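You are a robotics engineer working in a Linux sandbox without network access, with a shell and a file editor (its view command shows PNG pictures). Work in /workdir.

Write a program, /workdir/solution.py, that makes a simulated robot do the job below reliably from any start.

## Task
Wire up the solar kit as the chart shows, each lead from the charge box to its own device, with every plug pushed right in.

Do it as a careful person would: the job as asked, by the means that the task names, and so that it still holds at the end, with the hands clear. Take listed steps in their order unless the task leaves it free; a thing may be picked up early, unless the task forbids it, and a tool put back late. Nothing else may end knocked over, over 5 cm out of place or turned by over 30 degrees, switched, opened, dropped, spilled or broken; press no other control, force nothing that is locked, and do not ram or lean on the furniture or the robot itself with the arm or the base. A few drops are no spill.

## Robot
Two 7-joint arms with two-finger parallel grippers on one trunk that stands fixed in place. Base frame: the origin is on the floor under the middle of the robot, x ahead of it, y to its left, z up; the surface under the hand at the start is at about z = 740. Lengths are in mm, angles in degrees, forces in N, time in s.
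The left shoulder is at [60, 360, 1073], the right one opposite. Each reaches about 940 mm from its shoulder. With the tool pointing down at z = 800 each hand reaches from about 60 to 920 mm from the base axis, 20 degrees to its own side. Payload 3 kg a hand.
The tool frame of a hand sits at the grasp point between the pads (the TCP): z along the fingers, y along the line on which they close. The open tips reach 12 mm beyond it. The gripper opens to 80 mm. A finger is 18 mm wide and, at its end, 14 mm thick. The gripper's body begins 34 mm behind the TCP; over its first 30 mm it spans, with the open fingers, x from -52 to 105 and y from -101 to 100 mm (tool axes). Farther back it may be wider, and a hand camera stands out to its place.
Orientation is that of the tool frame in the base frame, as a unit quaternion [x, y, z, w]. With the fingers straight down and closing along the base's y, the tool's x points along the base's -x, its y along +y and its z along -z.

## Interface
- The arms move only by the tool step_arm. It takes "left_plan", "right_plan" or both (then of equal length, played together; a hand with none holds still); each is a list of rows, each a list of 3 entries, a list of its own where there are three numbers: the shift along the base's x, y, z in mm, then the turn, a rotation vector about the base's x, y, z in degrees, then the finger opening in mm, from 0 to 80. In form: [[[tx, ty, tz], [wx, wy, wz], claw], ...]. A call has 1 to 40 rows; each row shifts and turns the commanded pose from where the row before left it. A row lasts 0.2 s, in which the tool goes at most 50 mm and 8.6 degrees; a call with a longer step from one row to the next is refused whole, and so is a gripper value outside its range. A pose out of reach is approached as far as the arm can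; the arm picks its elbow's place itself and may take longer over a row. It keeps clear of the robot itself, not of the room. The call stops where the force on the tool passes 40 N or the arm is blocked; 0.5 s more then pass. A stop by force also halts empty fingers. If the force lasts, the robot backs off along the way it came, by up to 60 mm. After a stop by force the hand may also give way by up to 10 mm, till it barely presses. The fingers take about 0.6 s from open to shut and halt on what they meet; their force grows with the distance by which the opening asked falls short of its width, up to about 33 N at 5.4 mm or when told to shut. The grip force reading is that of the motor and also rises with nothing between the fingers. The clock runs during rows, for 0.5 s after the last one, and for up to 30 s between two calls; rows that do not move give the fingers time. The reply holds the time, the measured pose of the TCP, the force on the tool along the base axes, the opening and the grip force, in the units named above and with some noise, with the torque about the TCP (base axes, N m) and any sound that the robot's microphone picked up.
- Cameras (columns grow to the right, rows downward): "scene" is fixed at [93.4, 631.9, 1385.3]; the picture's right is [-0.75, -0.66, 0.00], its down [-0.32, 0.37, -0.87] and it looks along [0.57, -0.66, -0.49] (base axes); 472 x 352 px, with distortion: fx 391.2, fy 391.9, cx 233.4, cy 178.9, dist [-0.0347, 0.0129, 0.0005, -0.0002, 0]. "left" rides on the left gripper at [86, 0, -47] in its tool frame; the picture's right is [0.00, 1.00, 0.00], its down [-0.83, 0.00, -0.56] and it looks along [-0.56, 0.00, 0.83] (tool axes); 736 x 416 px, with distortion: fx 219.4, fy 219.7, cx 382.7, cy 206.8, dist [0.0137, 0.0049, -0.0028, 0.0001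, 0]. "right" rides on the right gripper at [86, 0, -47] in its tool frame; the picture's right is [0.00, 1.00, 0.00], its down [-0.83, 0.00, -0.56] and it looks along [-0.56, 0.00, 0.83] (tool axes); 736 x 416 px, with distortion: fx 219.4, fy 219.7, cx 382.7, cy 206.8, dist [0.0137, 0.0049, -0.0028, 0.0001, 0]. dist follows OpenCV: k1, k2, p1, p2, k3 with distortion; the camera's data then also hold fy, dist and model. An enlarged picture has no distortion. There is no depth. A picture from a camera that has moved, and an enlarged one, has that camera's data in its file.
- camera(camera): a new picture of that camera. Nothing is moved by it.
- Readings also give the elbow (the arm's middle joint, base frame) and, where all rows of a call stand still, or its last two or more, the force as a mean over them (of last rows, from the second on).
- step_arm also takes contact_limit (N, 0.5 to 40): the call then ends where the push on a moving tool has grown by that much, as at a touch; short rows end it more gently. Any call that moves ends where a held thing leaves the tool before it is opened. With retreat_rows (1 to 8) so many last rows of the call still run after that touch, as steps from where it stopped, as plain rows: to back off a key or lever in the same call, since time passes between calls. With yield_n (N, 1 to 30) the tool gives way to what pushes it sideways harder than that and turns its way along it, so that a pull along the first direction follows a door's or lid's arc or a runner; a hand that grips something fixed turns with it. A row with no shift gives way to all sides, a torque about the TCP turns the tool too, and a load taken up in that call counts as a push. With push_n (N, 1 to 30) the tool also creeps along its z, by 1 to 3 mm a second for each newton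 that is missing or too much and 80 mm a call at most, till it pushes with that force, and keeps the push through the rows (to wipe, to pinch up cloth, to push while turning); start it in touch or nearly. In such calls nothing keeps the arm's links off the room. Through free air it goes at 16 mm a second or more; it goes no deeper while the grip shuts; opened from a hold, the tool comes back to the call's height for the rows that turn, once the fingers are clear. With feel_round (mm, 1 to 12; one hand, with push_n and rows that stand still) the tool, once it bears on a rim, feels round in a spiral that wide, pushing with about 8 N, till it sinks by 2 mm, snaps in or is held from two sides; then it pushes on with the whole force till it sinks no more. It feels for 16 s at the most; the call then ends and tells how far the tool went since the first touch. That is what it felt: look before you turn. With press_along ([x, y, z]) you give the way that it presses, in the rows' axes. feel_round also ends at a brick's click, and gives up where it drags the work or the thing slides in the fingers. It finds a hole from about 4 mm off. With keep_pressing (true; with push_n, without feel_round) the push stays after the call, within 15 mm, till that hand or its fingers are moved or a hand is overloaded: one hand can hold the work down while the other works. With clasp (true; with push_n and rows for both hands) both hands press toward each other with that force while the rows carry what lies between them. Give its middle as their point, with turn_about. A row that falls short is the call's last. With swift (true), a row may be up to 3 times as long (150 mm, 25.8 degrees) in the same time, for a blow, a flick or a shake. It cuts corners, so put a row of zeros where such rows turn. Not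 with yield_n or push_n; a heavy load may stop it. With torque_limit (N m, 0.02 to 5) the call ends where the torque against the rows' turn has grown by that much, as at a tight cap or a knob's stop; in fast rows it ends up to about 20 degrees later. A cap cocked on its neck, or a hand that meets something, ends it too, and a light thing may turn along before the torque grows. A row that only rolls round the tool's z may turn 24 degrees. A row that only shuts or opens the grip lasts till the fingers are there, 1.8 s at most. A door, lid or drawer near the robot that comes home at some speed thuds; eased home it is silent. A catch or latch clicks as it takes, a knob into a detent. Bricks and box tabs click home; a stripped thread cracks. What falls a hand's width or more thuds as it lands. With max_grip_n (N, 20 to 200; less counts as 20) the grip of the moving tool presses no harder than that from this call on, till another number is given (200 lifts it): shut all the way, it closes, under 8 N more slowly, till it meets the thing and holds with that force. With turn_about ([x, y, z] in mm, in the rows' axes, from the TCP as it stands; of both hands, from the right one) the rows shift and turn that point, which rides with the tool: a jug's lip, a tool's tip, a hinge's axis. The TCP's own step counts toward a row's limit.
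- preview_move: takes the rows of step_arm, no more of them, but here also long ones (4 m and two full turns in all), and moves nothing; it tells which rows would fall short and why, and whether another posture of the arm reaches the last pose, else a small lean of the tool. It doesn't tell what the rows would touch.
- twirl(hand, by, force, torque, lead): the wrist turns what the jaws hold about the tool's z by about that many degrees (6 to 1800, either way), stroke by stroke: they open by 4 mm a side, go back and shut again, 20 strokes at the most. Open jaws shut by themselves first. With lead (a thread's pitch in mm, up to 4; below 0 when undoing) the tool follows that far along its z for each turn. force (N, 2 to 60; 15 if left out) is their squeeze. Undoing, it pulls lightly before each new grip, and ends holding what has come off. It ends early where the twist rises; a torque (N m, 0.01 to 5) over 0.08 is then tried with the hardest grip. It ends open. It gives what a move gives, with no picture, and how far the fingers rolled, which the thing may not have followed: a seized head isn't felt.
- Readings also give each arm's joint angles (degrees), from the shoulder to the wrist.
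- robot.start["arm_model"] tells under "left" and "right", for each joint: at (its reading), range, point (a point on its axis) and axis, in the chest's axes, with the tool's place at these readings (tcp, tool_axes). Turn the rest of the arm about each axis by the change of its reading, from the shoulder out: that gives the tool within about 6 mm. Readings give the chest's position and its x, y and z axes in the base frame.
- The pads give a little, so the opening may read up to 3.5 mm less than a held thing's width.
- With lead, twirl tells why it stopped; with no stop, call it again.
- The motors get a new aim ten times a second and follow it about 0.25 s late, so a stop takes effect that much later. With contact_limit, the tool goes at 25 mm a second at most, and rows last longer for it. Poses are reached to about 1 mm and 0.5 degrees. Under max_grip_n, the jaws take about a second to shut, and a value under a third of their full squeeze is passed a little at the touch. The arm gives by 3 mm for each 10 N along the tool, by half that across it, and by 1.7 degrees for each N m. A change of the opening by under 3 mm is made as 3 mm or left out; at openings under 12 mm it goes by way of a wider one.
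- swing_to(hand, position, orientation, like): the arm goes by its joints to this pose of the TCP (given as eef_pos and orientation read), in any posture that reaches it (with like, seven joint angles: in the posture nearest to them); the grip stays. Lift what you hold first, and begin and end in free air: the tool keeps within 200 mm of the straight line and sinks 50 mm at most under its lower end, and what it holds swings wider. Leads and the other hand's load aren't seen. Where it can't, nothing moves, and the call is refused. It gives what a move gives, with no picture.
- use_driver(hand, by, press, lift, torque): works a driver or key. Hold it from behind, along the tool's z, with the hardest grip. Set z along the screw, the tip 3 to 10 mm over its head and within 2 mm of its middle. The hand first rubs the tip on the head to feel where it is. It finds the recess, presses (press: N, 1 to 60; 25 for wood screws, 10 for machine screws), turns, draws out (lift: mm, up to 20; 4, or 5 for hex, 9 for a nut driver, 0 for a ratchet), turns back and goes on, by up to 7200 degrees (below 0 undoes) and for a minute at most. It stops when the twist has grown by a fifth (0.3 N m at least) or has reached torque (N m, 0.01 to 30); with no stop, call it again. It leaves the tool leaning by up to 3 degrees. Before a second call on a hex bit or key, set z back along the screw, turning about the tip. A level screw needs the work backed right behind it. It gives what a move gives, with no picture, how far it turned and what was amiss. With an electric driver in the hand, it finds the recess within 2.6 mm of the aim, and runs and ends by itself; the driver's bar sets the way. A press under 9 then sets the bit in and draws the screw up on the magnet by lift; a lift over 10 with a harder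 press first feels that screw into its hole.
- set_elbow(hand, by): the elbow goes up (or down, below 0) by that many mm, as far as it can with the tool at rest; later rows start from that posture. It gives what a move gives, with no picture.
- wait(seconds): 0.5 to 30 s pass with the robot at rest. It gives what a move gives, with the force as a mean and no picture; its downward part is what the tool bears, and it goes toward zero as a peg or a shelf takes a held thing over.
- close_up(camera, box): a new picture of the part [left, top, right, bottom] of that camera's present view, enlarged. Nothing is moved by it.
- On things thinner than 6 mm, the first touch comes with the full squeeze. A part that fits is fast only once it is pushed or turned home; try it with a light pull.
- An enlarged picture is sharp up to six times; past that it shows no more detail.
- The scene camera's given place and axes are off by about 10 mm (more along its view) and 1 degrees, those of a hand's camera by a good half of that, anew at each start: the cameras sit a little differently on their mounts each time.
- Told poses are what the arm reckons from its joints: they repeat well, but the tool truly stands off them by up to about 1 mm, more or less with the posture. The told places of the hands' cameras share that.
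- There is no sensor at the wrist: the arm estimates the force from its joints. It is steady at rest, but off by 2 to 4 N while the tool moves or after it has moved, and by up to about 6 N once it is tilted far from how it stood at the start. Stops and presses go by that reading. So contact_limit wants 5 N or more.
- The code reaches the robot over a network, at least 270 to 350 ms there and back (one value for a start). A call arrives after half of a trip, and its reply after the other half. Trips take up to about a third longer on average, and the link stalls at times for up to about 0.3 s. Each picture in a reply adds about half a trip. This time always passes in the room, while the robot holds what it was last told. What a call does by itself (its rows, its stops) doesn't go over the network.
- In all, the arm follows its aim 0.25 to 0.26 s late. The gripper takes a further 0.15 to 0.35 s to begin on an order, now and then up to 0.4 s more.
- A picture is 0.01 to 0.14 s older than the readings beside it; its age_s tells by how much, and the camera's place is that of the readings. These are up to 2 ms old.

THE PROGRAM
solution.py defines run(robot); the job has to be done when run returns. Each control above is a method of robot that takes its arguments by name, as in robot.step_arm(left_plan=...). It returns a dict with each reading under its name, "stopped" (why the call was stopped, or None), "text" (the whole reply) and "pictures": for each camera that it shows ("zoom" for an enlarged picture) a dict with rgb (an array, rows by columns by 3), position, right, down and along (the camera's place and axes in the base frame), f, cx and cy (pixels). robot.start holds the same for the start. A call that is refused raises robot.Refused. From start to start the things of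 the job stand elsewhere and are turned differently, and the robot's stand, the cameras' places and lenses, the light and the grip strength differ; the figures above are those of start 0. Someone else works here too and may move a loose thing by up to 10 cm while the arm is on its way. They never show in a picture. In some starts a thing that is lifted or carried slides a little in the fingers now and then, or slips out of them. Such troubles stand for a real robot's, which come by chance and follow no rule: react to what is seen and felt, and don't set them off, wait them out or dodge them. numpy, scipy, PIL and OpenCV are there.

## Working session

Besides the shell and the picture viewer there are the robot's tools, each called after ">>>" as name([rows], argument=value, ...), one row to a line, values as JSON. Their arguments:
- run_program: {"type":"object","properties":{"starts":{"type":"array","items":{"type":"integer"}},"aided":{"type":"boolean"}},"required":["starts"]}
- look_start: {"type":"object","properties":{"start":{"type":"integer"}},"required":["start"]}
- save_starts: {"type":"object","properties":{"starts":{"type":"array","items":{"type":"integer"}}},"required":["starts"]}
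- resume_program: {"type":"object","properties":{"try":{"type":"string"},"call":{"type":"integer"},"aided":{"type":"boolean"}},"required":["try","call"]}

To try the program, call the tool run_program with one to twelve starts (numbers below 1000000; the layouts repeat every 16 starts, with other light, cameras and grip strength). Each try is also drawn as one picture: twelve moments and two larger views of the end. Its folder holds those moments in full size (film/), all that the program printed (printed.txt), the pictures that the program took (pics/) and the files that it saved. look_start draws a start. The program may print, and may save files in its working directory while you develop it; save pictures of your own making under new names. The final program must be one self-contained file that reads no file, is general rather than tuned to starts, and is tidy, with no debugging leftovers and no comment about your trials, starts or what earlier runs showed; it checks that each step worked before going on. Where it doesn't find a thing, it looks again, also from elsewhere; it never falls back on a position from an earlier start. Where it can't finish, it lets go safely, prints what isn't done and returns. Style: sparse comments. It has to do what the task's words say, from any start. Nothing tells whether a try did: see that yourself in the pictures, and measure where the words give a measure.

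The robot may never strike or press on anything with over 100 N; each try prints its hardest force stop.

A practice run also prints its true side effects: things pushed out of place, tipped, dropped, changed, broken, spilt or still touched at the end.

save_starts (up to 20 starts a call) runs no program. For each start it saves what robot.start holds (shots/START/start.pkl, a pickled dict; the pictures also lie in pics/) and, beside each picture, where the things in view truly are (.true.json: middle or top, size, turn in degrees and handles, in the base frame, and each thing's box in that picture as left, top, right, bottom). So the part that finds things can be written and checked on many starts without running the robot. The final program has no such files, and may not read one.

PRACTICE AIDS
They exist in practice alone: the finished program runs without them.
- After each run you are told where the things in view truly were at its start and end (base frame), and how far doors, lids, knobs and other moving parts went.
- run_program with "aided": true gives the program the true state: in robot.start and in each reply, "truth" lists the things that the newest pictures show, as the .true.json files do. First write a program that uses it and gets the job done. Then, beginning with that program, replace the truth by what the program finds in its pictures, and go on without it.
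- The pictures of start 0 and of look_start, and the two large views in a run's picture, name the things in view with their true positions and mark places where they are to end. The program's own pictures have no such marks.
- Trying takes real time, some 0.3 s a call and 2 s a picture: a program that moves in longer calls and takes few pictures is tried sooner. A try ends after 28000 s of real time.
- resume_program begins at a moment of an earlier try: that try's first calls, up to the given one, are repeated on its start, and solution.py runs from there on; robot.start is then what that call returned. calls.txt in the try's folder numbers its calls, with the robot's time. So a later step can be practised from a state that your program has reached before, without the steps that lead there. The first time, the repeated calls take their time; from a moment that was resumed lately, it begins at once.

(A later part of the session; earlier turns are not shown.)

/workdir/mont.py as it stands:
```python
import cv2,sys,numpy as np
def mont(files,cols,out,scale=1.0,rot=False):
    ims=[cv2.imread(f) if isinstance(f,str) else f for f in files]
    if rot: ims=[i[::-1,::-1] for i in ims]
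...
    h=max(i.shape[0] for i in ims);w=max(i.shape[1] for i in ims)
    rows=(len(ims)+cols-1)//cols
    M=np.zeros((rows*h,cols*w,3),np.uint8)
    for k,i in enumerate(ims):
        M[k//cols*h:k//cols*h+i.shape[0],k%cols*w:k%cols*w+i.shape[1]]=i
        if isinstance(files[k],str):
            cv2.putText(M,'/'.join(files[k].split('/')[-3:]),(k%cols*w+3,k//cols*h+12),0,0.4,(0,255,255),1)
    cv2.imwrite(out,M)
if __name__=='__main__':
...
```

View /workdir/v/a.png

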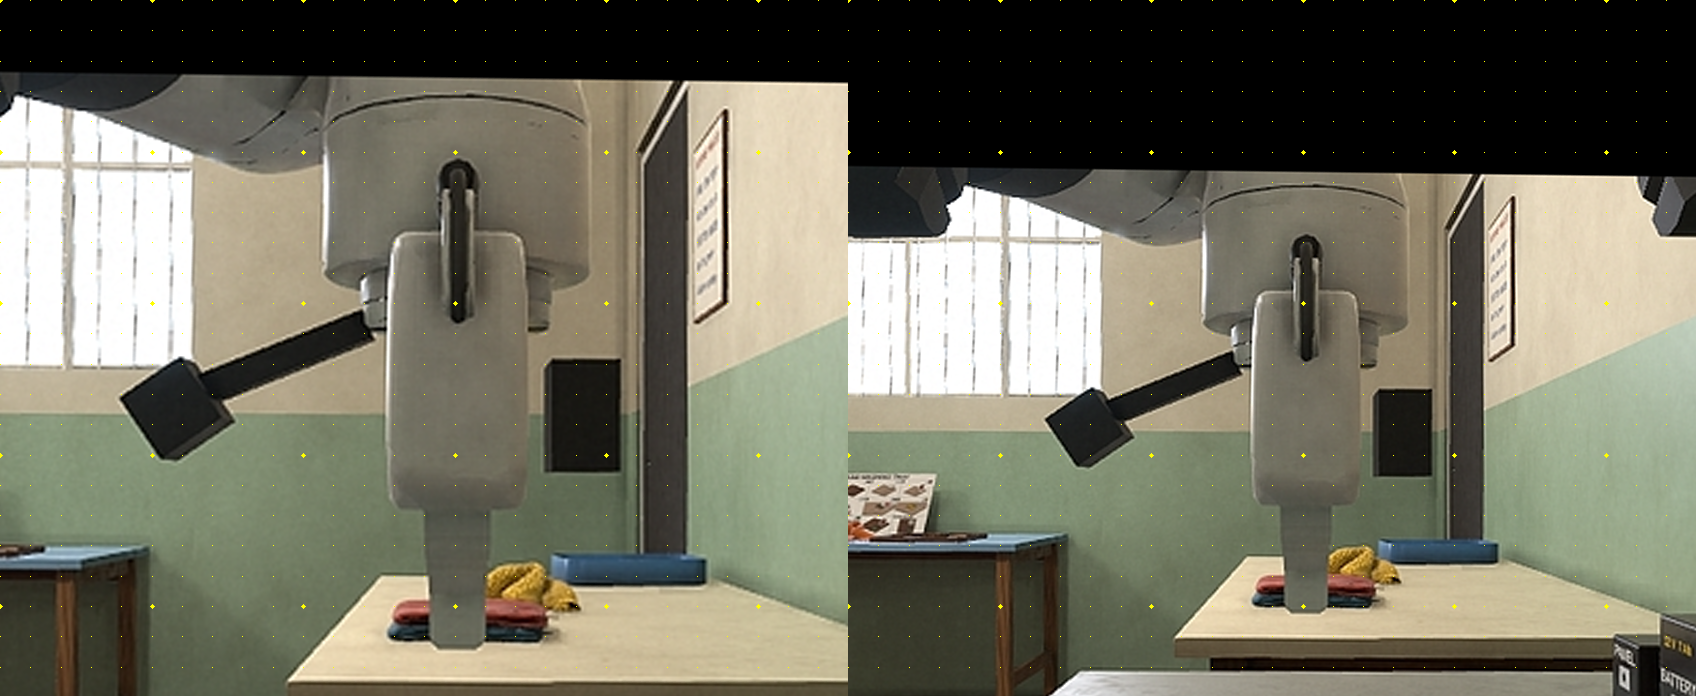

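```bash
cd /workdir
mkdir -p src; cat > src/a_core.py <<'E'
"""Wires up the solar kit: each lead from its socket on the charge box to its own device."""
import cv2
import numpy as np
from scipy import ndimage
from scipy.optimize import least_squares
from scipy.spatial.transform import Rotation

X, Y, Z = np.eye(3)
PAINT = {"red": (200, 35, 30), "yellow": (225, 185, 30), "white": (225, 225, 220),
         "green": (40, 135, 55), "blue": (35, 85, 185), "black": (35, 35, 38)}
BOX_SOCKETS = dict(zip(PAINT, (100, 60, 20, -20, -60, -100)))
FLAT = ("blue", "black")
SOCKET_HEIGHT = 52.0
TILT = 28.0


class Trouble(Exception):
    pass


def turn(axis, degrees):
    return Rotation.from_rotvec(np.multiply(axis, degrees), degrees=True).as_matrix()


def rotvec(R):
    return Rotation.from_matrix(R).as_rotvec(degrees=True)


def wrap(angle):
    return (angle + 180.0) % 360.0 - 180.0


def heading(yaw):
    return turn(Z, yaw) @ X


def tool(yaw, tilt, roll=0.0):
    """Fingers down, leaning by tilt towards the heading yaw, with the camera behind them."""
    return turn(Z, yaw) @ turn(X, roll) @ turn(Y, 180.0 - tilt)


class View:
    """An undistorted picture with the place of its camera."""

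    def __init__(self, picture, mount_error):
        self.rgb = np.asarray(picture["rgb"], np.uint8)
        self.f = picture["f"]
        self.middle = np.array([picture["cx"], picture["cy"]])
        self.told_at = np.array(picture["position"], float)
        axes = np.stack([picture["right"], picture["down"], picture["along"]], 1)
        self.told_axes = Rotation.from_matrix(axes).as_matrix()
        self.correct(mount_error)

    def correct(self, mount_error):
        self.at = self.told_at + self.told_axes @ mount_error[:3]
        self.axes = self.told_axes @ turn(mount_error[3:], 1)

    def project(self, points):
        q = (np.asarray(points) - self.at) @ self.axes
        return q[..., :2] / np.maximum(q[..., 2:], 1e-3) * self.f + self.middle

    def plane(self, origin, across, down, shape):
        """The picture laid onto a plane, and where on it the picture has data."""
        frame = self.axes.T @ np.stack([across, down, origin - self.at], 1)
        lens = np.array([[self.f, 0, self.middle[0]], [0, self.f, self.middle[1]], [0, 0, 1]])
        flags = cv2.INTER_LINEAR | cv2.WARP_INVERSE_MAP
        image = cv2.warpPerspective(self.rgb, lens @ frame, shape[::-1], flags=flags, borderMode=cv2.BORDER_REPLICATE)
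        seen = cv2.warpPerspective(np.full(self.rgb.shape[:2], 255, np.uint8), lens @ frame, shape[::-1], flags=flags)
        return image.astype(np.float32), seen == 255


class Arm:
    def __init__(self, robot, name, readings):
        self.robot, self.name, self.readings = robot, name, readings
        self.side = 1 if name == "left" else -1
        self.opening = float(np.clip(self.read("grip_width"), 0, 80))
        self.mount_error = np.zeros(6)
        self.lens = robot.start["pictures"][name]
        self.mounts = []
        self.note_mount(View(self.lens, self.mount_error))

    def read(self, what):
        return np.array(self.readings[f"{self.name}_{what}"], float)

    @property
    def at(self):
        return self.read("eef_pos")

    @property
    def axes(self):
        return Rotation.from_quat(self.read("orientation")).as_matrix()

    def note_mount(self, view):
        self.mounts.append((self.axes.T @ (view.told_at - self.at), self.axes.T @ view.told_axes))
        self.mount_at = np.mean([m[0] for m in self.mounts], 0)
        self.mount_axes = Rotation.from_matrix([m[1] for m in self.mounts]).mean().as_matrix()

    def pose_in(self, view):
        """The tool's pose when the picture was taken; steadier than the readings."""
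        axes = view.told_axes @ self.mount_axes.T
        return view.told_at - axes @ self.mount_at, axes

    def rows(self, poses, step=40.0, spin=8.0):
        rows, p0, R0 = [], self.at, self.axes
        for p, R in poses:
            shift, twist = np.asarray(p) - p0, rotvec(R @ R0.T)
            n = int(max(np.linalg.norm(shift) / step, np.linalg.norm(twist) / spin)) + 1
            rows += [[(shift / n).tolist(), (twist / n).tolist(), self.opening]] * n
            p0, R0 = np.asarray(p), R
        return rows

    def still(self, n):
        return [[[0.0] * 3, [0.0] * 3, self.opening]] * n

    def play(self, rows, **options):
        """Runs the rows and returns why they were stopped, if they were."""
        for i in range(0, len(rows), 40):
            reply = self.robot.step_arm(**{f"{self.name}_plan": rows[i:i + 40]}, **options)
            self.readings.update(reply)
            dbg_move(self, reply, options)  #DBG
            if reply["stopped"]:
                return reply["stopped"]
        return None

    def go(self, *poses, step=40.0, spin=8.0, **options):
        return self.play(self.rows(poses, step, spin) + self.still(1), **options)

    def shift(self, by, step=40.0, **options):
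        n = int(np.linalg.norm(by) / step) + 1
        return self.play([[(np.asarray(by) / n).tolist(), [0.0] * 3, self.opening]] * n, **options)

    def grip(self, opening, **options):
        self.opening = float(opening)
        self.play(self.still(4), **options)
        return float(self.read("grip_width"))

    def look(self, points):
        """An enlarged picture of the part of the view that holds these points."""
        axes = self.axes @ self.mount_axes
        q = (np.asarray(points) - self.at - self.axes @ self.mount_at) @ axes - self.mount_error[:3]
        q = q @ turn(self.mount_error[3:], 1)
        pixels = q[:, :2] / np.maximum(q[:, 2:], 1.0) * self.lens["f"] + [self.lens["cx"], self.lens["cy"]]
        full = np.array(self.lens["rgb"].shape[1::-1])
        low, high = np.clip(pixels.min(0), 0, full), np.clip(pixels.max(0), 0, full)
        size = full * np.clip(((high - low) / full).max(), 1 / 6, 0.98)
        low = np.clip((low + high - size) / 2, 0, full - size)
        box = [int(v) for v in (*low, *(low + size))]
        view = View(self.robot.close_up(camera=self.name, box=box)["pictures"]["zoom"], self.mount_error)
        if len(self.mounts) < 30:
            self.note_mount(view)
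        return view


def around(centre, half):
    return np.asarray(centre) + np.array([[a, b, c] for a in (-1, 1) for b in (-1, 1) for c in (-1, 1)]) * half


E
cat > src/b_kit.py <<'E'
# ---- the sockets ----

def plate_pattern(flat, u, v, ground, plate=185.0):
    """A socket's light plate and dark hole, drawn over the coordinates u, v (mm from its middle)."""
    def inside(distance):
        return np.clip(0.5 - distance / 0.6, 0, 1)[..., None]

    hole = np.maximum(abs(u) - 7.0, abs(v) - 3.2) if flat else np.hypot(u, v) - 3.6
    image = ground + (plate - ground) * inside(np.maximum(abs(u) - 11, abs(v) - 8))
    return (image + (40.0 - image) * inside(hole)).astype(np.float32)


def box_pattern():
    """The front of the charge box at 1 mm a pixel: six sockets, each under the colour of its lead."""
    v, u = np.mgrid[42:-17:-1, 122:-123:-1].astype(float)
    image = np.full(u.shape + (3,), 80.0)
    for colour, y in BOX_SOCKETS.items():
        image = plate_pattern(colour in FLAT, u - y, v, image)
        image[(abs(u - y) <= 16) & (abs(v - 33) <= 5)] = PAINT[colour]
    return cv2.GaussianBlur(image, (0, 0), 1.2)


def best_match(image, pattern):
    """Score and sub-pixel place (column, row) of the pattern's corner."""
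    scores = cv2.matchTemplate(image, pattern, cv2.TM_CCOEFF_NORMED)
    _, score, _, (c, r) = cv2.minMaxLoc(scores)
    if not (0 < r < scores.shape[0] - 1 and 0 < c < scores.shape[1] - 1):
        return 0.0, np.array([c, r], float)
    fine = [(a - b) / min(2 * (a - 2 * m + b), -1e-9) for a, m, b in (scores[r, c - 1:c + 2], scores[r - 1:r + 2, c])]
    return score, np.array([c, r]) + fine


def find_box(view, guess, yaw, reach):
    """The middle of the box's row of sockets, sought within reach (ahead, aside, up) of a guess."""
    ahead, left = heading(yaw), heading(yaw + 90)
    pattern, best = box_pattern(), (0.0, None)
    shape = (pattern.shape[0] + 2 * reach[2], pattern.shape[1] + 2 * reach[1])
    for depth in np.arange(-reach[0], reach[0] + 1, 4.0):
        corner = guess + ahead * depth + left * reach[1] + Z * reach[2]
        image, seen = view.plane(corner + left * 122 + Z * 42, -left, -Z, shape)
        image[~seen] = 80
        score, (c, r) = best_match(cv2.GaussianBlur(image, (0, 0), 1.0), pattern)
        if score > best[0]:
            best = score, corner - left * c - Z * r
    return best[1] if best[0] > 0.5 else None


def find_plate(view, guess, yaw, flat, reach=5.0, pale=False):
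    """The middle of a socket on the upright plane through the guess."""
    left, cell = heading(yaw + 90), 0.2
    v, u = np.mgrid[50:-51:-1, 70:-71:-1] * cell
    pattern = plate_pattern(flat, u, v, np.full(u.shape + (1,), 205.0 if pale else 70.0))[..., 0]
    n = int(reach / cell)
    corner = guess + (left + Z) * n * cell
    image, seen = view.plane(corner + left * 14 + Z * 10, -left * cell, -Z * cell, (101 + 2 * n, 141 + 2 * n))
    score, (c, r) = best_match(cv2.GaussianBlur(image.min(2), (0, 0), 1.0), cv2.GaussianBlur(pattern, (0, 0), 1.5))
    if score < 0.75 or not seen[int(r):int(r) + 101, int(c):int(c) + 141].all():
        return None
    return corner - (left * c + Z * r) * cell


def box_sightings(view, middle, yaw):
    sightings = []
    for colour, y in BOX_SOCKETS.items():
        place = find_plate(view, middle + heading(yaw + 90) * y, yaw, colour in FLAT)
        if place is not None:
            sightings.append((y, *view.project(place)))
    return np.array(sightings)


def adjust(seen, middle, yaw):
    """The camera's mounting error and the box's place that best explain all sightings."""
    def misfit(x):
        parts = [x[:3] / 30.0, x[3:6] / 2.0, x[9:] / 30.0]
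        for view, sightings in seen:
            view.correct(x[:6])
            places = x[6:9] + sightings[:, :1] * heading(x[9] + 90)
            parts.append((view.project(places) - sightings[:, 1:]).ravel() * 250.0 / view.f)
        return np.concatenate(parts)

    fit = least_squares(misfit, np.r_[np.zeros(6), middle, yaw], loss="soft_l1", f_scale=0.5)
    return fit.x[:6], fit.x[6:9], fit.x[9], np.sqrt(np.mean(misfit(fit.x)[7:] ** 2))


E
cat > t2.py <<'E'
import pickle,time
exec(open('src/a_core.py').read()+open('src/b_kit.py').read())
np.set_printoptions(precision=2,suppress=True,linewidth=200)
for r in (0,2,7):
    L=pickle.load(open(f'runs/004_start{r}/log.pkl','rb'))
    for h in ('left','right'):
        l=[x for x in L if x[0]==h]; seen=[]; err=np.zeros(6); mid=np.array([750.,0,790]); yaw=0; reach=(100,200,40); t=time.time()
        for i in (6,7,12,13,14,15,16):
            v=View(l[i][4],err); m=find_box(v,mid,yaw,reach); reach=(28,25,25)
            if m is None: print('none',i); continue
            s=box_sightings(v,m,yaw); seen.append((v,s))
            err,mid,yaw,rms=adjust(seen,m,yaw)
        print(r,h,[len(s) for v,s in seen],err,mid,round(yaw,2),round(rms,2),round(time.time()-t,1))
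for s in range(16):
    d=pickle.load(open(f'shots/{s}/start.pkl','rb'))
    print(s,[find_box(View(d['pictures'][h],np.zeros(6)),np.array([750.,0,790]),0,(100,200,40)) for h in ('left','right')])
E
python3 t2.py
```

```text
0 left [6, 6, 6, 6, 5, 4, 6] [-1.42  0.54 -6.07  0.92  0.08  0.16] [770.09  70.82 792.15] 0.08 0.08 1.4
none 12
none 15
0 right [6, 4, 5, 6, 6] [-5.9   3.9  -7.9  -0.26  0.13  0.34] [769.98  70.75 791.41] 0.21 0.12 1.3
2 left [6, 6, 6, 6, 5, 6, 6] [ 3.44 -4.13 12.29 -0.6   0.52  0.07] [770.4   19.87 791.99] 0.1 0.11 1.3
none 15
2 right [6, 6, 4, 6, 6, 6] [  2.1    0.15 -15.76  -0.     0.16  -0.09] [770.12  19.47 791.22] 0.05 0.17 1.3
7 left [6, 6, 6, 6, 6, 5, 6] [-4.93 -1.31 23.95  0.12  0.03 -0.78] [769.34  68.7  791.49] -0.16 0.16 1.4
none 12
7 right [6, 5, 5, 6, 4, 6] [-0.37 -5.94 -5.32 -0.12  0.23  0.7 ] [769.81  70.28 790.65] -0.17 0.08 1.3
0 [array([782. ,  70.7, 790. ]), array([762.  ,  70.53, 788.65])]
1 [array([766.  ,  22.99, 790.47]), array([778.  ,  17.5 , 782.72])]
2 [array([762.  ,  12.86, 803.19]), array([774.  ,  12.96, 782.59])]
3 [array([710.  , -29.22, 804.6 ]), array([714.  , -28.94, 792.36])]
4 [array([770.  ,  16.24, 793.74]), array([770.  ,  15.92, 797.75])]
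5 [array([754.  , -81.05, 813.61]), array([766.  , -84.34, 793.07])]
6 [array([746.  ,  25.58, 794.12]), array([770.  ,  18.01, 783.29])]
7 [array([750.  ,  73.12, 815.65]), array([770.  ,  67.13, 791.65])]
8 [array([730.  , -35.58, 793.87]), array([706.  , -37.49, 794.28])]
9 [array([714.  ,  20.7 , 809.58]), array([734.  ,  17.25, 779.74])]
10 [array([710.  ,  69.03, 794.12]), array([726.  ,  69.94, 797.48])]
11 [array([778.  ,  23.63, 785.84]), array([770.  ,  21.91, 805.76])]
12 [array([774.  , -81.42, 787.1 ]), array([774.  , -79.19, 793.54])]
13 [array([762.  , -73.48, 798.13]), array([770.  , -82.17, 790.37])]
14 [array([ 778.  , -130.65,  787.14]), array([ 778.  , -134.03,  787.97])]
15 [array([762.  , -78.46, 812.34]), array([774.  , -76.44, 786.86])]
```

```bash
cd /workdir; cat >> src/b_kit.py <<'E'
class Kit:
    """The kit as one arm and its camera see it. Its frame: x into the sockets, y to the left, z up from the table."""

    def __init__(self, middle, yaw):
        self.middle, self.yaw = middle, yaw
        self.axes = turn(Z, yaw)
        self.origin = middle - Z * SOCKET_HEIGHT

    def base(self, points):
        return self.origin + np.asarray(points, float) @ self.axes.T

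    def local(self, points):
        return (np.asarray(points) - self.origin) @ self.axes


def facing(arm, target, R, distance):
    """The pose that shows the target clear of the fingers."""
    ray = R @ arm.mount_axes @ turn(X, 6) @ Z
    return target - ray * distance - R @ arm.mount_at, R


def calibrate(arm, middle):
    """Looks at the charge box from several sides to learn how the camera sits on the hand."""
    seen, yaw, error = [], 0.0, np.inf
    arm.opening = 80.0
    for distance, swing, tilt, roll in ((340, 20, 0), (270, -35, 30, 0), (270, 35, 30, 0), (260, 0, 30, 30),
                                        (260, 0, 30, -30), (330, 0, 5, 0), (210, 0, 40, 0), (215, 0, 28, 0)):
        arm.go(facing(arm, middle, tool(yaw + swing * arm.side, tilt, roll), distance))
        view = arm.look(around(middle + Z * 12, (10, 140, 45)))
        found = find_box(view, middle, yaw, (28, 25, 25) if seen else (60, 60, 45))
        sightings = [] if found is None else box_sightings(view, found, yaw)
        if len(sightings) >= 3:
            seen.append((view, sightings))
            arm.mount_error, middle, yaw, error = adjust(seen, found, yaw)
    dbg('calib', arm.name, [len(s) for _, s in seen], arm.mount_error, middle, yaw, error)  #DBG
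    if len(seen) < 5 or error > 1.0:
        raise Trouble(f"the {arm.name} camera could not measure the charge box")
    return Kit(middle, yaw)


E
cat > src/z_dbg.py <<'E'
import pickle as _pk, time as _tm
np.set_printoptions(precision=2, suppress=True, linewidth=200)
_D = {'t': 0, 'n': 0, 'truth': None, 'calls': 0}
def dbg(*a):
    with open('dbg.txt', 'a') as f:
        print('%.0f' % _D['t'], *[round(x, 2) if isinstance(x, float) else x for x in a], file=f)
def dbg_move(arm, reply, options):
    _D['t'] = reply['t']
    if 'truth' in reply: _D['truth'] = reply['truth']
    R = arm.axes
    extra = [l for l in reply['text'].split('\n') if not l.startswith(('t:', 'left_', 'right_', 'chest', 'left joints', 'right joints'))]
    dbg('  mv', arm.name[0], arm.at, 'yaw %.0f tilt %.0f' % (np.degrees(np.arctan2(-R[0, 1], R[1, 1])), np.degrees(np.arcsin(-R[2, 0]))), 'w', float(arm.read('grip_width')), 'F', arm.read('ft_force'), 'q', arm.read('joint angles').round().astype(int), ' '.join(extra))
def dbg_pic(name, rgb):
    _D['n'] += 1
    cv2.imwrite('d%03d_%s.jpg' % (_D['n'], name), np.clip(rgb, 0, 255).astype(np.uint8)[..., ::-1], [1, 92])
def dbg_save(name, obj):
    _D['n'] += 1
    _pk.dump(obj, open('d%03d_%s.pkl' % (_D['n'], name), 'wb'))
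E
cat > src/x1.py <<'E'
def run(robot):
    rd = dict(robot.start); L, Rt = Arm(robot, 'left', rd), Arm(robot, 'right', rd)
    mid = find_box(View(robot.start['pictures']['left'], np.zeros(6)), np.array([750., 0, 790]), 0, (100, 200, 40))
    home = lambda a: a.go(([480, 380 * a.side, 1000], tool(0, 0)))
    home(L)
    kits = {}
    for a in (Rt, L):
        kits[a] = calibrate(a, mid); home(a)
    def overview(a):
        a.opening = 80
        a.go(([600, 70, 1050], tool(0, -10))); v = a.look(around([600, 50, 740], (200, 420, 0))); dbg_pic('ov', v.plane(np.array([800, 520, 745.]), -Y, -X, (420, 920))[0]); a.grip(80)
    def do(a, o, colour, y, idx, pin):
        kit = kits[a]
        overview(a)
        P = [t for t in _D['truth'] if t['name'] == colour + ' plug']; dbg(P); t = P[idx]
        yaw = wrap(t['yaw'] + 90); c = np.array(t['centre'])
        g = c - heading(yaw) * 7; g[2] = kit.origin[2] + 15.8
        a.opening = t['size'][0] + 9
        a.go((g + Z * 50, tool(yaw, TILT)))
        a.go((g, tool(yaw, TILT)), contact_limit=7, step=5)
        dbg_pic('pre', a.look(around(a.at, (25, 25, 25))).rgb[::-1, ::-1])
        a.grip(0)
        dbg_pic('grip', a.look(around(a.at, (25, 25, 25))).rgb[::-1, ::-1])
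        a.shift(Z * 50, step=15)
        s = kit.base([0, y, 52]); R = tool(0, TILT); off = np.array([-32, 0, g[2] - kit.origin[2] - t['size'][1] / 2])
        a.go((s + off - X * 70 + Z * 20, R), step=20, spin=6)
        dbg_pic('held', a.look(around(a.at, (25, 25, 25))).rgb[::-1, ::-1])
        a.go((s + off - X * 5, R), step=15)
        dbg_pic('near', a.look(around(a.at, (25, 25, 25))).rgb[::-1, ::-1])
        o.opening = 80
        o.go((kit.base([-130, y + o.side * 330, 150]), tool(-60 * o.side, 20)), (kit.base([-110, y + o.side * 250, 70]), tool(-60 * o.side, 25)))
        dbg_pic('side', o.look(around(a.at, (25, 25, 25))).rgb[::-1, ::-1])
        a.play(a.still(10), push_n=25, press_along=[1, 0, 0], feel_round=4)
        dbg_pic('side', o.look(around(a.at, (25, 25, 25))).rgb[::-1, ::-1])
        a.grip(t['size'][0] + 7)
        dbg([t for t in _D['truth'] if t['name'] == colour + ' plug'])
        a.shift([-15, 0, 40], step=15)
        dbg_pic('side', o.look(around(s, (25, 25, 25))).rgb[::-1, ::-1])
        a.shift([-100, 0, 100]); o.shift([-50, 0, 100]); home(o)
    do(L, Rt, 'green', -20, 1, 0)
    home(L)
    do(Rt, L, 'green', -195, 0, 0)
    home(Rt)
    do(L, Rt, 'black', -100, 0, 0)
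    overview(L)
E
cat > build.sh <<'E'
#!/bin/bash
# build.sh MAIN : debug build
cd /workdir; cat src/[a-h]_*.py src/z_dbg.py $1 > solution.py; python3 -m py_compile solution.py
E
chmod +x build.sh; ./build.sh src/x1.py
```

```text
(no output)
```

>>> run_program(starts=[0], aided=true)

```text
start 0: the program crashed; ended at 3 s after 1 calls; force stops 0; side effects: none; picture: runs/006_start0/film.png
truly, at the start (base frame, mm): yellow lead middle [502.0, -186.0, 743.0]; yellow plug middle [529.0, -32.0, 747.0], turned -17.0 degrees; yellow plug middle [561.0, -42.0, 747.0], turned -19.0 degrees; red lead middle [657.0, 281.0, 743.0]; red plug middle [695.0, 131.0, 747.0], turned -164.0 degrees; red plug middle [727.0, 141.0, 747.0], turned -160.0 degrees; white lead middle [715.0, -141.0, 742.0]; white plug middle [695.0, 4.0, 747.0], turned 20.0 degrees; white plug middle [727.0, 16.0, 747.0], turned 20.0 degrees; green lead middle [492.0, 214.0, 743.0]; green plug middle [488.0, 58.0, 747.0], turned -175.0 degrees; green plug middle [522.0, 61.0, 747.0], turned -175.0 degrees; black lead middle [686.0, 349.0, 744.0]; black plug middle [614.0, 210.0, 746.0], turned 159.0 degrees; black plug middle [645.0, 200.0, 746.0], turned 162.0 degrees; blue lead middle [507.0, -79.0, 742.0]
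truly, at the end (base frame, mm): yellow lead middle [502.0, -186.0, 743.0]; yellow plug middle [529.0, -32.0, 747.0], turned -17.0 degrees; yellow plug middle [561.0, -42.0, 747.0], turned -19.0 degrees; red lead middle [657.0, 281.0, 743.0]; red plug middle [695.0, 131.0, 747.0], turned -164.0 degrees; red plug middle [727.0, 141.0, 747.0], turned -160.0 degrees; white lead middle [715.0, -141.0, 742.0]; white plug middle [695.0, 4.0, 747.0], turned 20.0 degrees; white plug middle [727.0, 16.0, 747.0], turned 20.0 degrees; green lead middle [492.0, 214.0, 743.0]; green plug middle [488.0, 58.0, 747.0], turned -175.0 degrees; green plug middle [522.0, 61.0, 747.0], turned -175.0 degrees; black lead middle [686.0, 349.0, 744.0]; black plug middle [614.0, 210.0, 746.0], turned 159.0 degrees; black plug middle [645.0, 200.0, 746.0], turned 162.0 degrees; blue lead middle [507.0, -79.0, 742.0]
Traceback (most recent call last):
  File "solution.py", line 307, in run
    kits[a] = calibrate(a, mid); home(a)
              ~~~~~~~~~^^^^^^^^
  File "solution.py", line 267, in calibrate
    for distance, swing, tilt, roll in ((340, 20, 0), (270, -35, 30, 0), (270, 35, 30, 0), (260, 0, 30, 30),
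        ^^^^^^^^^^^^^^^^^^^^^^^^^^^
ValueError: not enough values to unpack (expected 4, got 3)
```

```bash
cd /workdir; cat runs/006_start0/dbg.txt | tail -n +9 | cut -c1-420; python3 mont.py v/a.png 4 0.62 runs/006_start0/d*.jpg
```

```text
[ WARN:0@0.008] global loadsave.cpp:275 findDecoder imread_('runs/006_start0/d*.jpg'): can't open/read file: check file path/integrity
Traceback (most recent call last):
  File "/workdir/mont.py", line 15, in <module>
    mont(sys.argv[4:],int(sys.argv[2]),sys.argv[1],abs(float(sys.argv[3])),float(sys.argv[3])<0)
    ~~~~^^^^^^^^^^^^^^^^^^^^^^^^^^^^^^^^^^^^^^^^^^^^^^^^^^^^^^^^^^^^^^^^^^^^^^^^^^^^^^^^^^^^^^^^
  File "/workdir/mont.py", line 5, in mont
    ims=[cv2.resize(i,None,fx=scale,fy=scale,interpolation=cv2.INTER_CUBIC if scale>1 else cv2.INTER_AREA) for i in ims]
         ~~~~~~~~~~^^^^^^^^^^^^^^^^^^^^^^^^^^^^^^^^^^^^^^^^^^^^^^^^^^^^^^^^^^^^^^^^^^^^^^^^^^^^^^^^^^^^^^^
cv2.error: OpenCV(4.12.0) /io/opencv/modules/imgproc/src/resize.cpp:4208: error: (-215:Assertion failed) !ssize.empty() in function 'resize'
```

View /workdir/v/a.png

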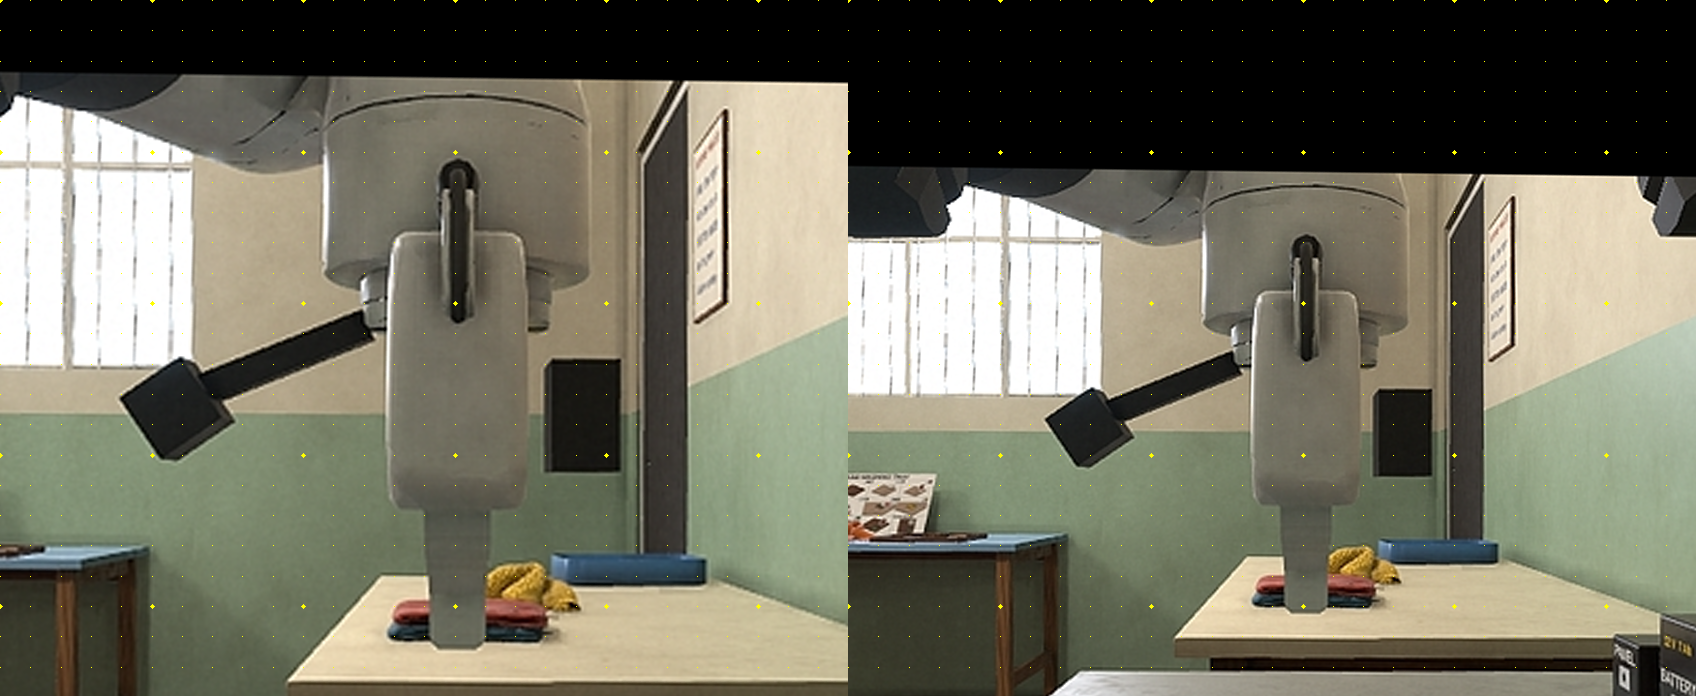

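```bash
cd /workdir; sed -i 's/((340, 20, 0), /((340, 0, 20, 0), /' src/b_kit.py; ./build.sh src/x1.py
```

```text
(no output)
```

>>> run_program(starts=[0], aided=true)

```text
start 0: the program ran to its end; ended at 201 s after 109 calls; force stops 1, the hardest at 75 N; side effects: none; picture: runs/007_start0/film.png
truly, at the start (base frame, mm): yellow lead middle [502.0, -186.0, 743.0]; yellow plug middle [529.0, -32.0, 747.0], turned -17.0 degrees; yellow plug middle [561.0, -42.0, 747.0], turned -19.0 degrees; red lead middle [657.0, 281.0, 743.0]; red plug middle [695.0, 131.0, 747.0], turned -164.0 degrees; red plug middle [727.0, 141.0, 747.0], turned -160.0 degrees; white lead middle [715.0, -141.0, 742.0]; white plug middle [695.0, 4.0, 747.0], turned 20.0 degrees; white plug middle [727.0, 16.0, 747.0], turned 20.0 degrees; green lead middle [492.0, 214.0, 743.0]; green plug middle [488.0, 58.0, 747.0], turned -175.0 degrees; green plug middle [522.0, 61.0, 747.0], turned -175.0 degrees; black lead middle [686.0, 349.0, 744.0]; black plug middle [614.0, 210.0, 746.0], turned 159.0 degrees; black plug middle [645.0, 200.0, 746.0], turned 162.0 degrees; blue lead middle [507.0, -79.0, 742.0]
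truly, at the end (base frame, mm): yellow lead middle [502.0, -186.0, 743.0]; yellow plug middle [529.0, -32.0, 747.0], turned -17.0 degrees; yellow plug middle [561.0, -42.0, 747.0], turned -19.0 degrees; red lead middle [657.0, 281.0, 743.0]; red plug middle [695.0, 131.0, 747.0], turned -164.0 degrees; red plug middle [727.0, 141.0, 747.0], turned -160.0 degrees; white lead middle [715.0, -141.0, 742.0]; white plug middle [695.0, 4.0, 747.0], turned 20.0 degrees; white plug middle [727.0, 16.0, 747.0], turned 20.0 degrees; green lead middle [617.0, 3.0, 764.0]; green plug middle [755.0, -125.0, 791.0], turned -90.0 degrees; green plug middle [755.0, 50.0, 792.0], turned -90.0 degrees; black lead middle [685.0, 349.0, 744.0]; black plug middle [614.0, 210.0, 746.0], turned 159.0 degrees; black plug middle [644.0, 200.0, 746.0], turned 160.0 degrees; blue lead middle [507.0, -80.0, 742.0]
```

```bash
cd /workdir; cat runs/007_start0/dbg.txt | tail -n +10 | cut -c1-420; python3 mont.py v/a.png 4 0.55 runs/007_start0/d*.jpg
```

```text
24 calib right [6, 6, 6, 6, 6, 6, 6, 6] [-5.14  4.63 -8.08 -0.13  0.19  0.36] [770.06  71.66 791.92] 0.16 0.1
29   mv r [ 480.  -379.5  999.6] yaw 0 tilt 0 w 80.0 F [-0.1  0.2 -1.5] q [ 12 -17 -15 148  -6  48   1] 
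32   mv l [ 625.1   70.3 1001.3] yaw 0 tilt 20 w 80.0 F [-0.9  1.2 -1.1] q [ 17  12  11 119 -22  33  44] 
34   mv l [669.7 147.  935.8] yaw -35 tilt 30 w 80.0 F [-0.5  1.6  0.9] q [-13  23  31 126  -8   6 -15] 
38   mv l [662.8  -5.3 935.1] yaw 35 tilt 30 w 80.0 F [-1.8  0.1 -0.2] q [ 61  36 -29  98 -18  42  86] 
40   mv l [646.6   0.9 911.8] yaw -0 tilt 26 w 80.0 F [-1.9 -2.1 -0.5] q [ 62  37 -28 100 -36  45  58] 
44   mv l [648.5 140.3 912.5] yaw -0 tilt 26 w 80.0 F [-1.1  1.6  0.3] q [-24  30  39 132 -20 -12  34] 
46   mv l [ 678.2   70.1 1029. ] yaw -0 tilt 5 w 80.0 F [-0.6  1.8  0.3] q [ -6  28  38  94 -22  61  38] 
49   mv l [671.4  70.  888.3] yaw 0 tilt 40 w 80.0 F [-0.7  0.8  0.5] q [ 17  30   6 111 -88  16 103] 
51   mv l [689.3  70.3 910.5] yaw 0 tilt 28 w 80.0 F [-0.5  0.  -0.8] q [  7  31  19 109 -53  24  67] 
51 calib left [6, 6, 6, 6, 6, 6, 6, 6] [-1.9   0.77 -5.77  0.94  0.14  0.12] [770.36  70.45 792.23] 0.16 0.12
54   mv l [480.5 379.7 999.8] yaw -0 tilt 0 w 80.0 F [-1.2 -0.3  1.7] q [-26 -18  24 148   9  48 -10] 
58   mv l [ 600.7   70.7 1049.3] yaw 0 tilt -10 w 80.0 F [-0.7  1.4  3.2] q [-8 22 41 96 -9 75 35] 
60   mv l [ 600.6   70.8 1049.5] yaw 0 tilt -10 w 80.0 F [-0.7  1.4  3.3] q [-8 22 41 96 -9 75 34] 
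60 [{'name': 'green plug', 'centre': [488.0, 58.0, 747.0], 'size': [14.0, 14.0, 50.0], 'yaw': -175.0, 'tilt': 90, 'foot_top_z': [740.0, 754.0]}, {'name': 'green plug', 'centre': [522.0, 61.0, 747.0], 'size': [14.0, 14.0, 50.0], 'yaw': -175.0, 'tilt': 90, 'foot_top_z': [740.0, 754.0]}]
63   mv l [520.7  68.7 806.1] yaw -85 tilt 28 w 23.5 F [-0.7  2.3  1.4] q [-26  42  47 135 -27   6 -49] 
66   mv l [522.4  67.2 755.8] yaw -85 tilt 28 w 23.5 F [-2.6  1.8  2.1] q [-19  48  39 132 -28   1 -48] 
69   mv l [522.5  67.2 755.9] yaw -85 tilt 28 w 13.2 F [-2.4  1.8  2.2] q [-19  48  39 132 -28   1 -48] 
71   mv l [522.2  68.  805.2] yaw -85 tilt 28 w 13.2 F [-1.5  1.8 -0.9] q [-26  42  47 135 -27   6 -48] 
75   mv l [667.9  49.2 822.6] yaw -0 tilt 28 w 13.2 F [-1.8  2.5 -0.4] q [ 58  44 -29 112  20   6  21] 
77   mv l [733.7  50.9 801.1] yaw 0 tilt 28 w 13.2 F [-1.8 -0.4  0.8] q [ 50  53 -26  97  19  11  20] 
81   mv r [ 661.1 -199.8  809.7] yaw 60 tilt 25 w 80.0 F [ 0.7 -0.9 -1.5] q [ 14  33   2 117  55  20 -95] 
86   mv l [749.6  50.4 801.9] yaw 1 tilt 26 w 13.2 F [-2.5  2.2 -0.3] q [ 49  55 -26  92  18  16  20] the left tool went since the first touch: [6.8, -0.2, 0.7] heard: snap stopped in row 10 (left hand): it sank and bears again, or is held from two sides; the commanded pose is now the measured one
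88   mv l [749.6  50.4 801.9] yaw 1 tilt 26 w 21.2 F [-2.5  1.6  0.5] q [ 49  55 -26  92  18  16  20] 
88 [{'name': 'green plug', 'centre': [487.0, 57.0, 747.0], 'size': [14.0, 14.0, 50.0], 'yaw': -167.0, 'tilt': 90, 'foot_top_z': [740.0, 754.0]}, {'name': 'green plug', 'centre': [755.0, 50.0, 793.0], 'size': [14.0, 14.0, 50.0], 'yaw': -90.0, 'tilt': 89, 'foot_top_z': [785.0, 800.0]}]
90   mv l [734.7  50.3 840.6] yaw 1 tilt 26 w 21.2 F [-1.8 -1.2 -1.1] q [ 52  49 -28  98  17  17  21] 
92   mv l [635.3  50.4 940.4] yaw 1 tilt 26 w 21.2 F [-0.4 -0.5 -0.7] q [ 73  28 -44 120   9  18  29] 
93   mv r [ 610.7 -200.1  909.3] yaw 60 tilt 25 w 80.0 F [ 0.5  0.5 -1.5] q [ 18  14  -1 131  47  24 -85] 
96   mv r [ 480.9 -380.2 1000.5] yaw -0 tilt 0 w 80.0 F [ 0.4 -0.6 -1.6] q [  8 -17 -11 148  -4  49   0] 
100   mv l [480.7 380.1 999.9] yaw -0 tilt 0 w 21.2 F [-0.9  1.3  1.6] q [ 56 -30 -58 146 -31  55  21] 
103   mv r [ 599.    70.2 1049.7] yaw 0 tilt -10 w 80.0 F [-0.2 -1.1 -2.3] q [30 33 10 74  0 82 39] 
105   mv r [ 599.4   70.4 1050. ] yaw 0 tilt -10 w 80.0 F [ 0.1 -1.4 -1.9] q [30 33 10 74  0 82 39] 
105 [{'name': 'green plug', 'centre': [487.0, 57.0, 747.0], 'size': [14.0, 14.0, 50.0], 'yaw': -167.0, 'tilt': 90, 'foot_top_z': [740.0, 754.0]}, {'name': 'green plug', 'centre': [755.0, 50.0, 793.0], 'size': [14.0, 14.0, 50.0], 'yaw': -90.0, 'tilt': 89, 'foot_top_z': [785.0, 800.0]}]
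108   mv r [484.7  63.9 805.8] yaw -77 tilt 28 w 23.0 F [-0.3  0.  -0.2] q [ 91  52 -46 101  16  58 119] 
112   mv r [486.   63.7 755.3] yaw -77 tilt 28 w 23.0 F [ 0.   0.5 -0.4] q [ 94  64 -50  97  28  58 113] 
114   mv r [485.9  63.7 755.3] yaw -77 tilt 28 w 13.2 F [ 0.   0.6 -0.4] q [ 94  64 -50  97  28  58 113] 
116   mv r [485.8  63.8 805.4] yaw -77 tilt 28 w 13.2 F [-0.2  0.6 -0.5] q [ 96  59 -53  99  26  61 113] 
120   mv r [ 669.4 -124.1  820.2] yaw -0 tilt 28 w 13.2 F [-0.5  0.5 -0.7] q [ 46  38 -23 120   7  -1  24] 
122   mv r [ 733.6 -122.9  800.8] yaw -0 tilt 28 w 13.2 F [ 0.2 -0.9 -0.8] q [ 38  47 -19 105   7   4  22] 
127   mv l [659.2 127.5 809.8] yaw -60 tilt 25 w 80.0 F [-1.6  1.6 -0.2] q [ 151  -51 -135  114  -49   16  -14] 
131   mv r [ 747.9 -124.2  801.4] yaw 0 tilt 26 w 13.2 F [-1.3  0.3 -2.1] q [ 36  48 -18 101   6  10  20] the right tool went since the first touch: [6.2, -0.1, 1.2] heard: snap stopped in row 10 (right hand): it sank and bears again, or is held from two sides; the commanded pose is now the measured one
134   mv r [ 748.  -124.3  800.3] yaw 0 tilt 26 w 21.2 F [-0.1 -0.1 -1.7] q [ 36  48 -18 101   6  10  20] 
134 [{'name': 'green plug', 'centre': [755.0, -125.0, 791.0], 'size': [14.0, 14.0, 50.0], 'yaw': -90.0, 'tilt': 92, 'foot_top_z': [784.0, 799.0]}, {'name': 'green plug', 'centre': [755.0, 50.0, 792.0], 'size': [14.0, 14.0, 50.0], 'yaw': -90.0, 'tilt': 89, 'foot_top_z': [785.0, 800.0]}]
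135   mv r [ 732.6 -124.   840.8] yaw 0 tilt 26 w 21.2 F [ 1.   0.3 -0.2] q [ 39  42 -20 106   6  11  21] 
137   mv r [ 633.9 -123.9  940.2] yaw 0 tilt 26 w 21.2 F [ 1.4  1.4 -0.8] q [ 58  19 -35 128  -4  14  30] 
139   mv l [608.7 127.5 910.1] yaw -60 tilt 25 w 80.0 F [0.6 1.1 0. ] q [ 136  -38 -118  128  -42   20  -14] 
142   mv l [480.2 379.9 999.8] yaw 0 tilt 0 w 80.0 F [-3.2 -0.1  1.5] q [ 56 -30 -58 146 -32  55  22] 
144   mv r [ 479.8 -380.9  999.4] yaw -0 tilt 0 w 21.2 F [ 1.1 -0.2  0. ] q [ 42 -23 -45 147 -20  51  13] 
147   mv l [ 600.1   70.4 1049.8] yaw -0 tilt -10 w 80.0 F [-1.4  0.7  0.9] q [ 71  27 -54  95  25  80  12] 
149   mv l [ 599.9   70.8 1050. ] yaw 0 tilt -10 w 80.0 F [-1.5  1.2  1.3] q [ 72  27 -54  96  25  79  12] 
149 [{'name': 'black plug', 'centre': [614.0, 210.0, 746.0], 'size': [18.0, 12.0, 49.0], 'yaw': 159.0, 'tilt': 90, 'foot_top_z': [740.0, 752.0]}, {'name': 'black plug', 'centre': [645.0, 200.0, 746.0], 'size': [18.0, 12.0, 49.0], 'yaw': 162.0, 'tilt': 90, 'foot_top_z': [740.0, 752.0]}]
153   mv l [616.3 216.1 805.9] yaw -111 tilt 28 w 27.5 F [-0.1  4.   1.8] q [  32   36  -25  113   55   55 -142] 
156   mv l [617.2 216.2 766.6] yaw -111 tilt 28 w 27.5 F [-1.8  2.6  0.3] q [  30   41  -23  111   57   53 -143] stopped in row 10 (left hand): the force on the tool changed by as much as was asked; the commanded pose now lies on the row's line, as far along as the tool got
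158   mv l [616.6 215.8 766.9] yaw -111 tilt 28 w 0.0 F [-1.1  2.6  1.7] q [  30   41  -23  111   57   53 -143] 
160   mv l [616.5 216.7 816.7] yaw -111 tilt 28 w 0.0 F [-1.3  2.1  1.2] q [  31   34  -24  113   52   55 -140] 
165   mv l [668.  -30.7 822.7] yaw -0 tilt 28 w 0.0 F [-1.6  0.4 -1.4] q [ 80  62 -49  98  55  23   7] 
168   mv l [733.2 -29.5 801.2] yaw -0 tilt 28 w 0.0 F [-0.9 -0.1  2. ] q [ 70  70 -48  82  54  27   9] 
171   mv r [ 661.2 -279.8  810.1] yaw 60 tilt 25 w 79.8 F [-0.2 -0.9 -1.3] q [  36   36  -31  117   75   37 -112] 
186   mv l [756.6 -27.4 803.7] yaw 0 tilt 29 w 0.0 F [-5.4  0.7  1.5] q [ 66  72 -48  76  50  29  12] the left tool went since the first touch: [0.0, 2.7, 0.1] stops so far: 1, the hardest at 75 N stopped in row 10 (left hand): the force on the tool passed its limit at 75 N (the readings are from after the stop); the commanded pose is now the measured one
188   mv l [756.6 -27.  803.6] yaw -0 tilt 29 w 25.0 F [-1.   0.  -0.1] q [ 66  72 -48  76  50  29  12] stops so far: 1, the hardest at 75 N
188 [{'name': 'black plug', 'centre': [614.0, 210.0, 746.0], 'size': [18.0, 12.0, 49.0], 'yaw': 159.0, 'tilt': 90, 'foot_top_z': [740.0, 752.0]}, {'name': 'black plug', 'centre': [644.0, 200.0, 746.0], 'size': [18.0, 12.0, 49.0], 'yaw': 160.0, 'tilt': 90, 'foot_top_z': [740.0, 752.0]}]
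190   mv l [741.3 -28.  844.1] yaw -0 tilt 29 w 25.0 F [-0.3 -1.1 -1.4] q [ 70  66 -50  83  49  30  11] stops so far: 1, the hardest at 75 N
192   mv l [641.6 -28.5 943.1] yaw -0 tilt 29 w 25.0 F [-0.4  0.2  0.4] q [ 92  50 -62 107  45  30  12] stops so far: 1, the hardest at 75 N
194   mv r [ 611.  -279.6  910. ] yaw 60 tilt 25 w 79.8 F [ 1.2  0.3 -1.6] q [  44   16  -38  131   58   34 -100] stops so far: 1, the hardest at 75 N
196   mv r [ 479.  -380.7 1000.3] yaw -0 tilt 0 w 79.8 F [-0.1 -0.1  0.2] q [ 35 -21 -38 148 -16  50  10] stops so far: 1, the hardest at 75 N
198   mv l [ 600.2   70.5 1050.5] yaw -0 tilt -10 w 79.8 F [-2.   0.   1.8] q [ 80  34 -66  95  34  83   7] stops so far: 1, the hardest at 75 N
201   mv l [ 600.2   70.5 1050.5] yaw -0 tilt -10 w 79.8 F [-2.   0.2  1.8] q [ 80  34 -66  95  34  83   7] stops so far: 1, the hardest at 75 N
```

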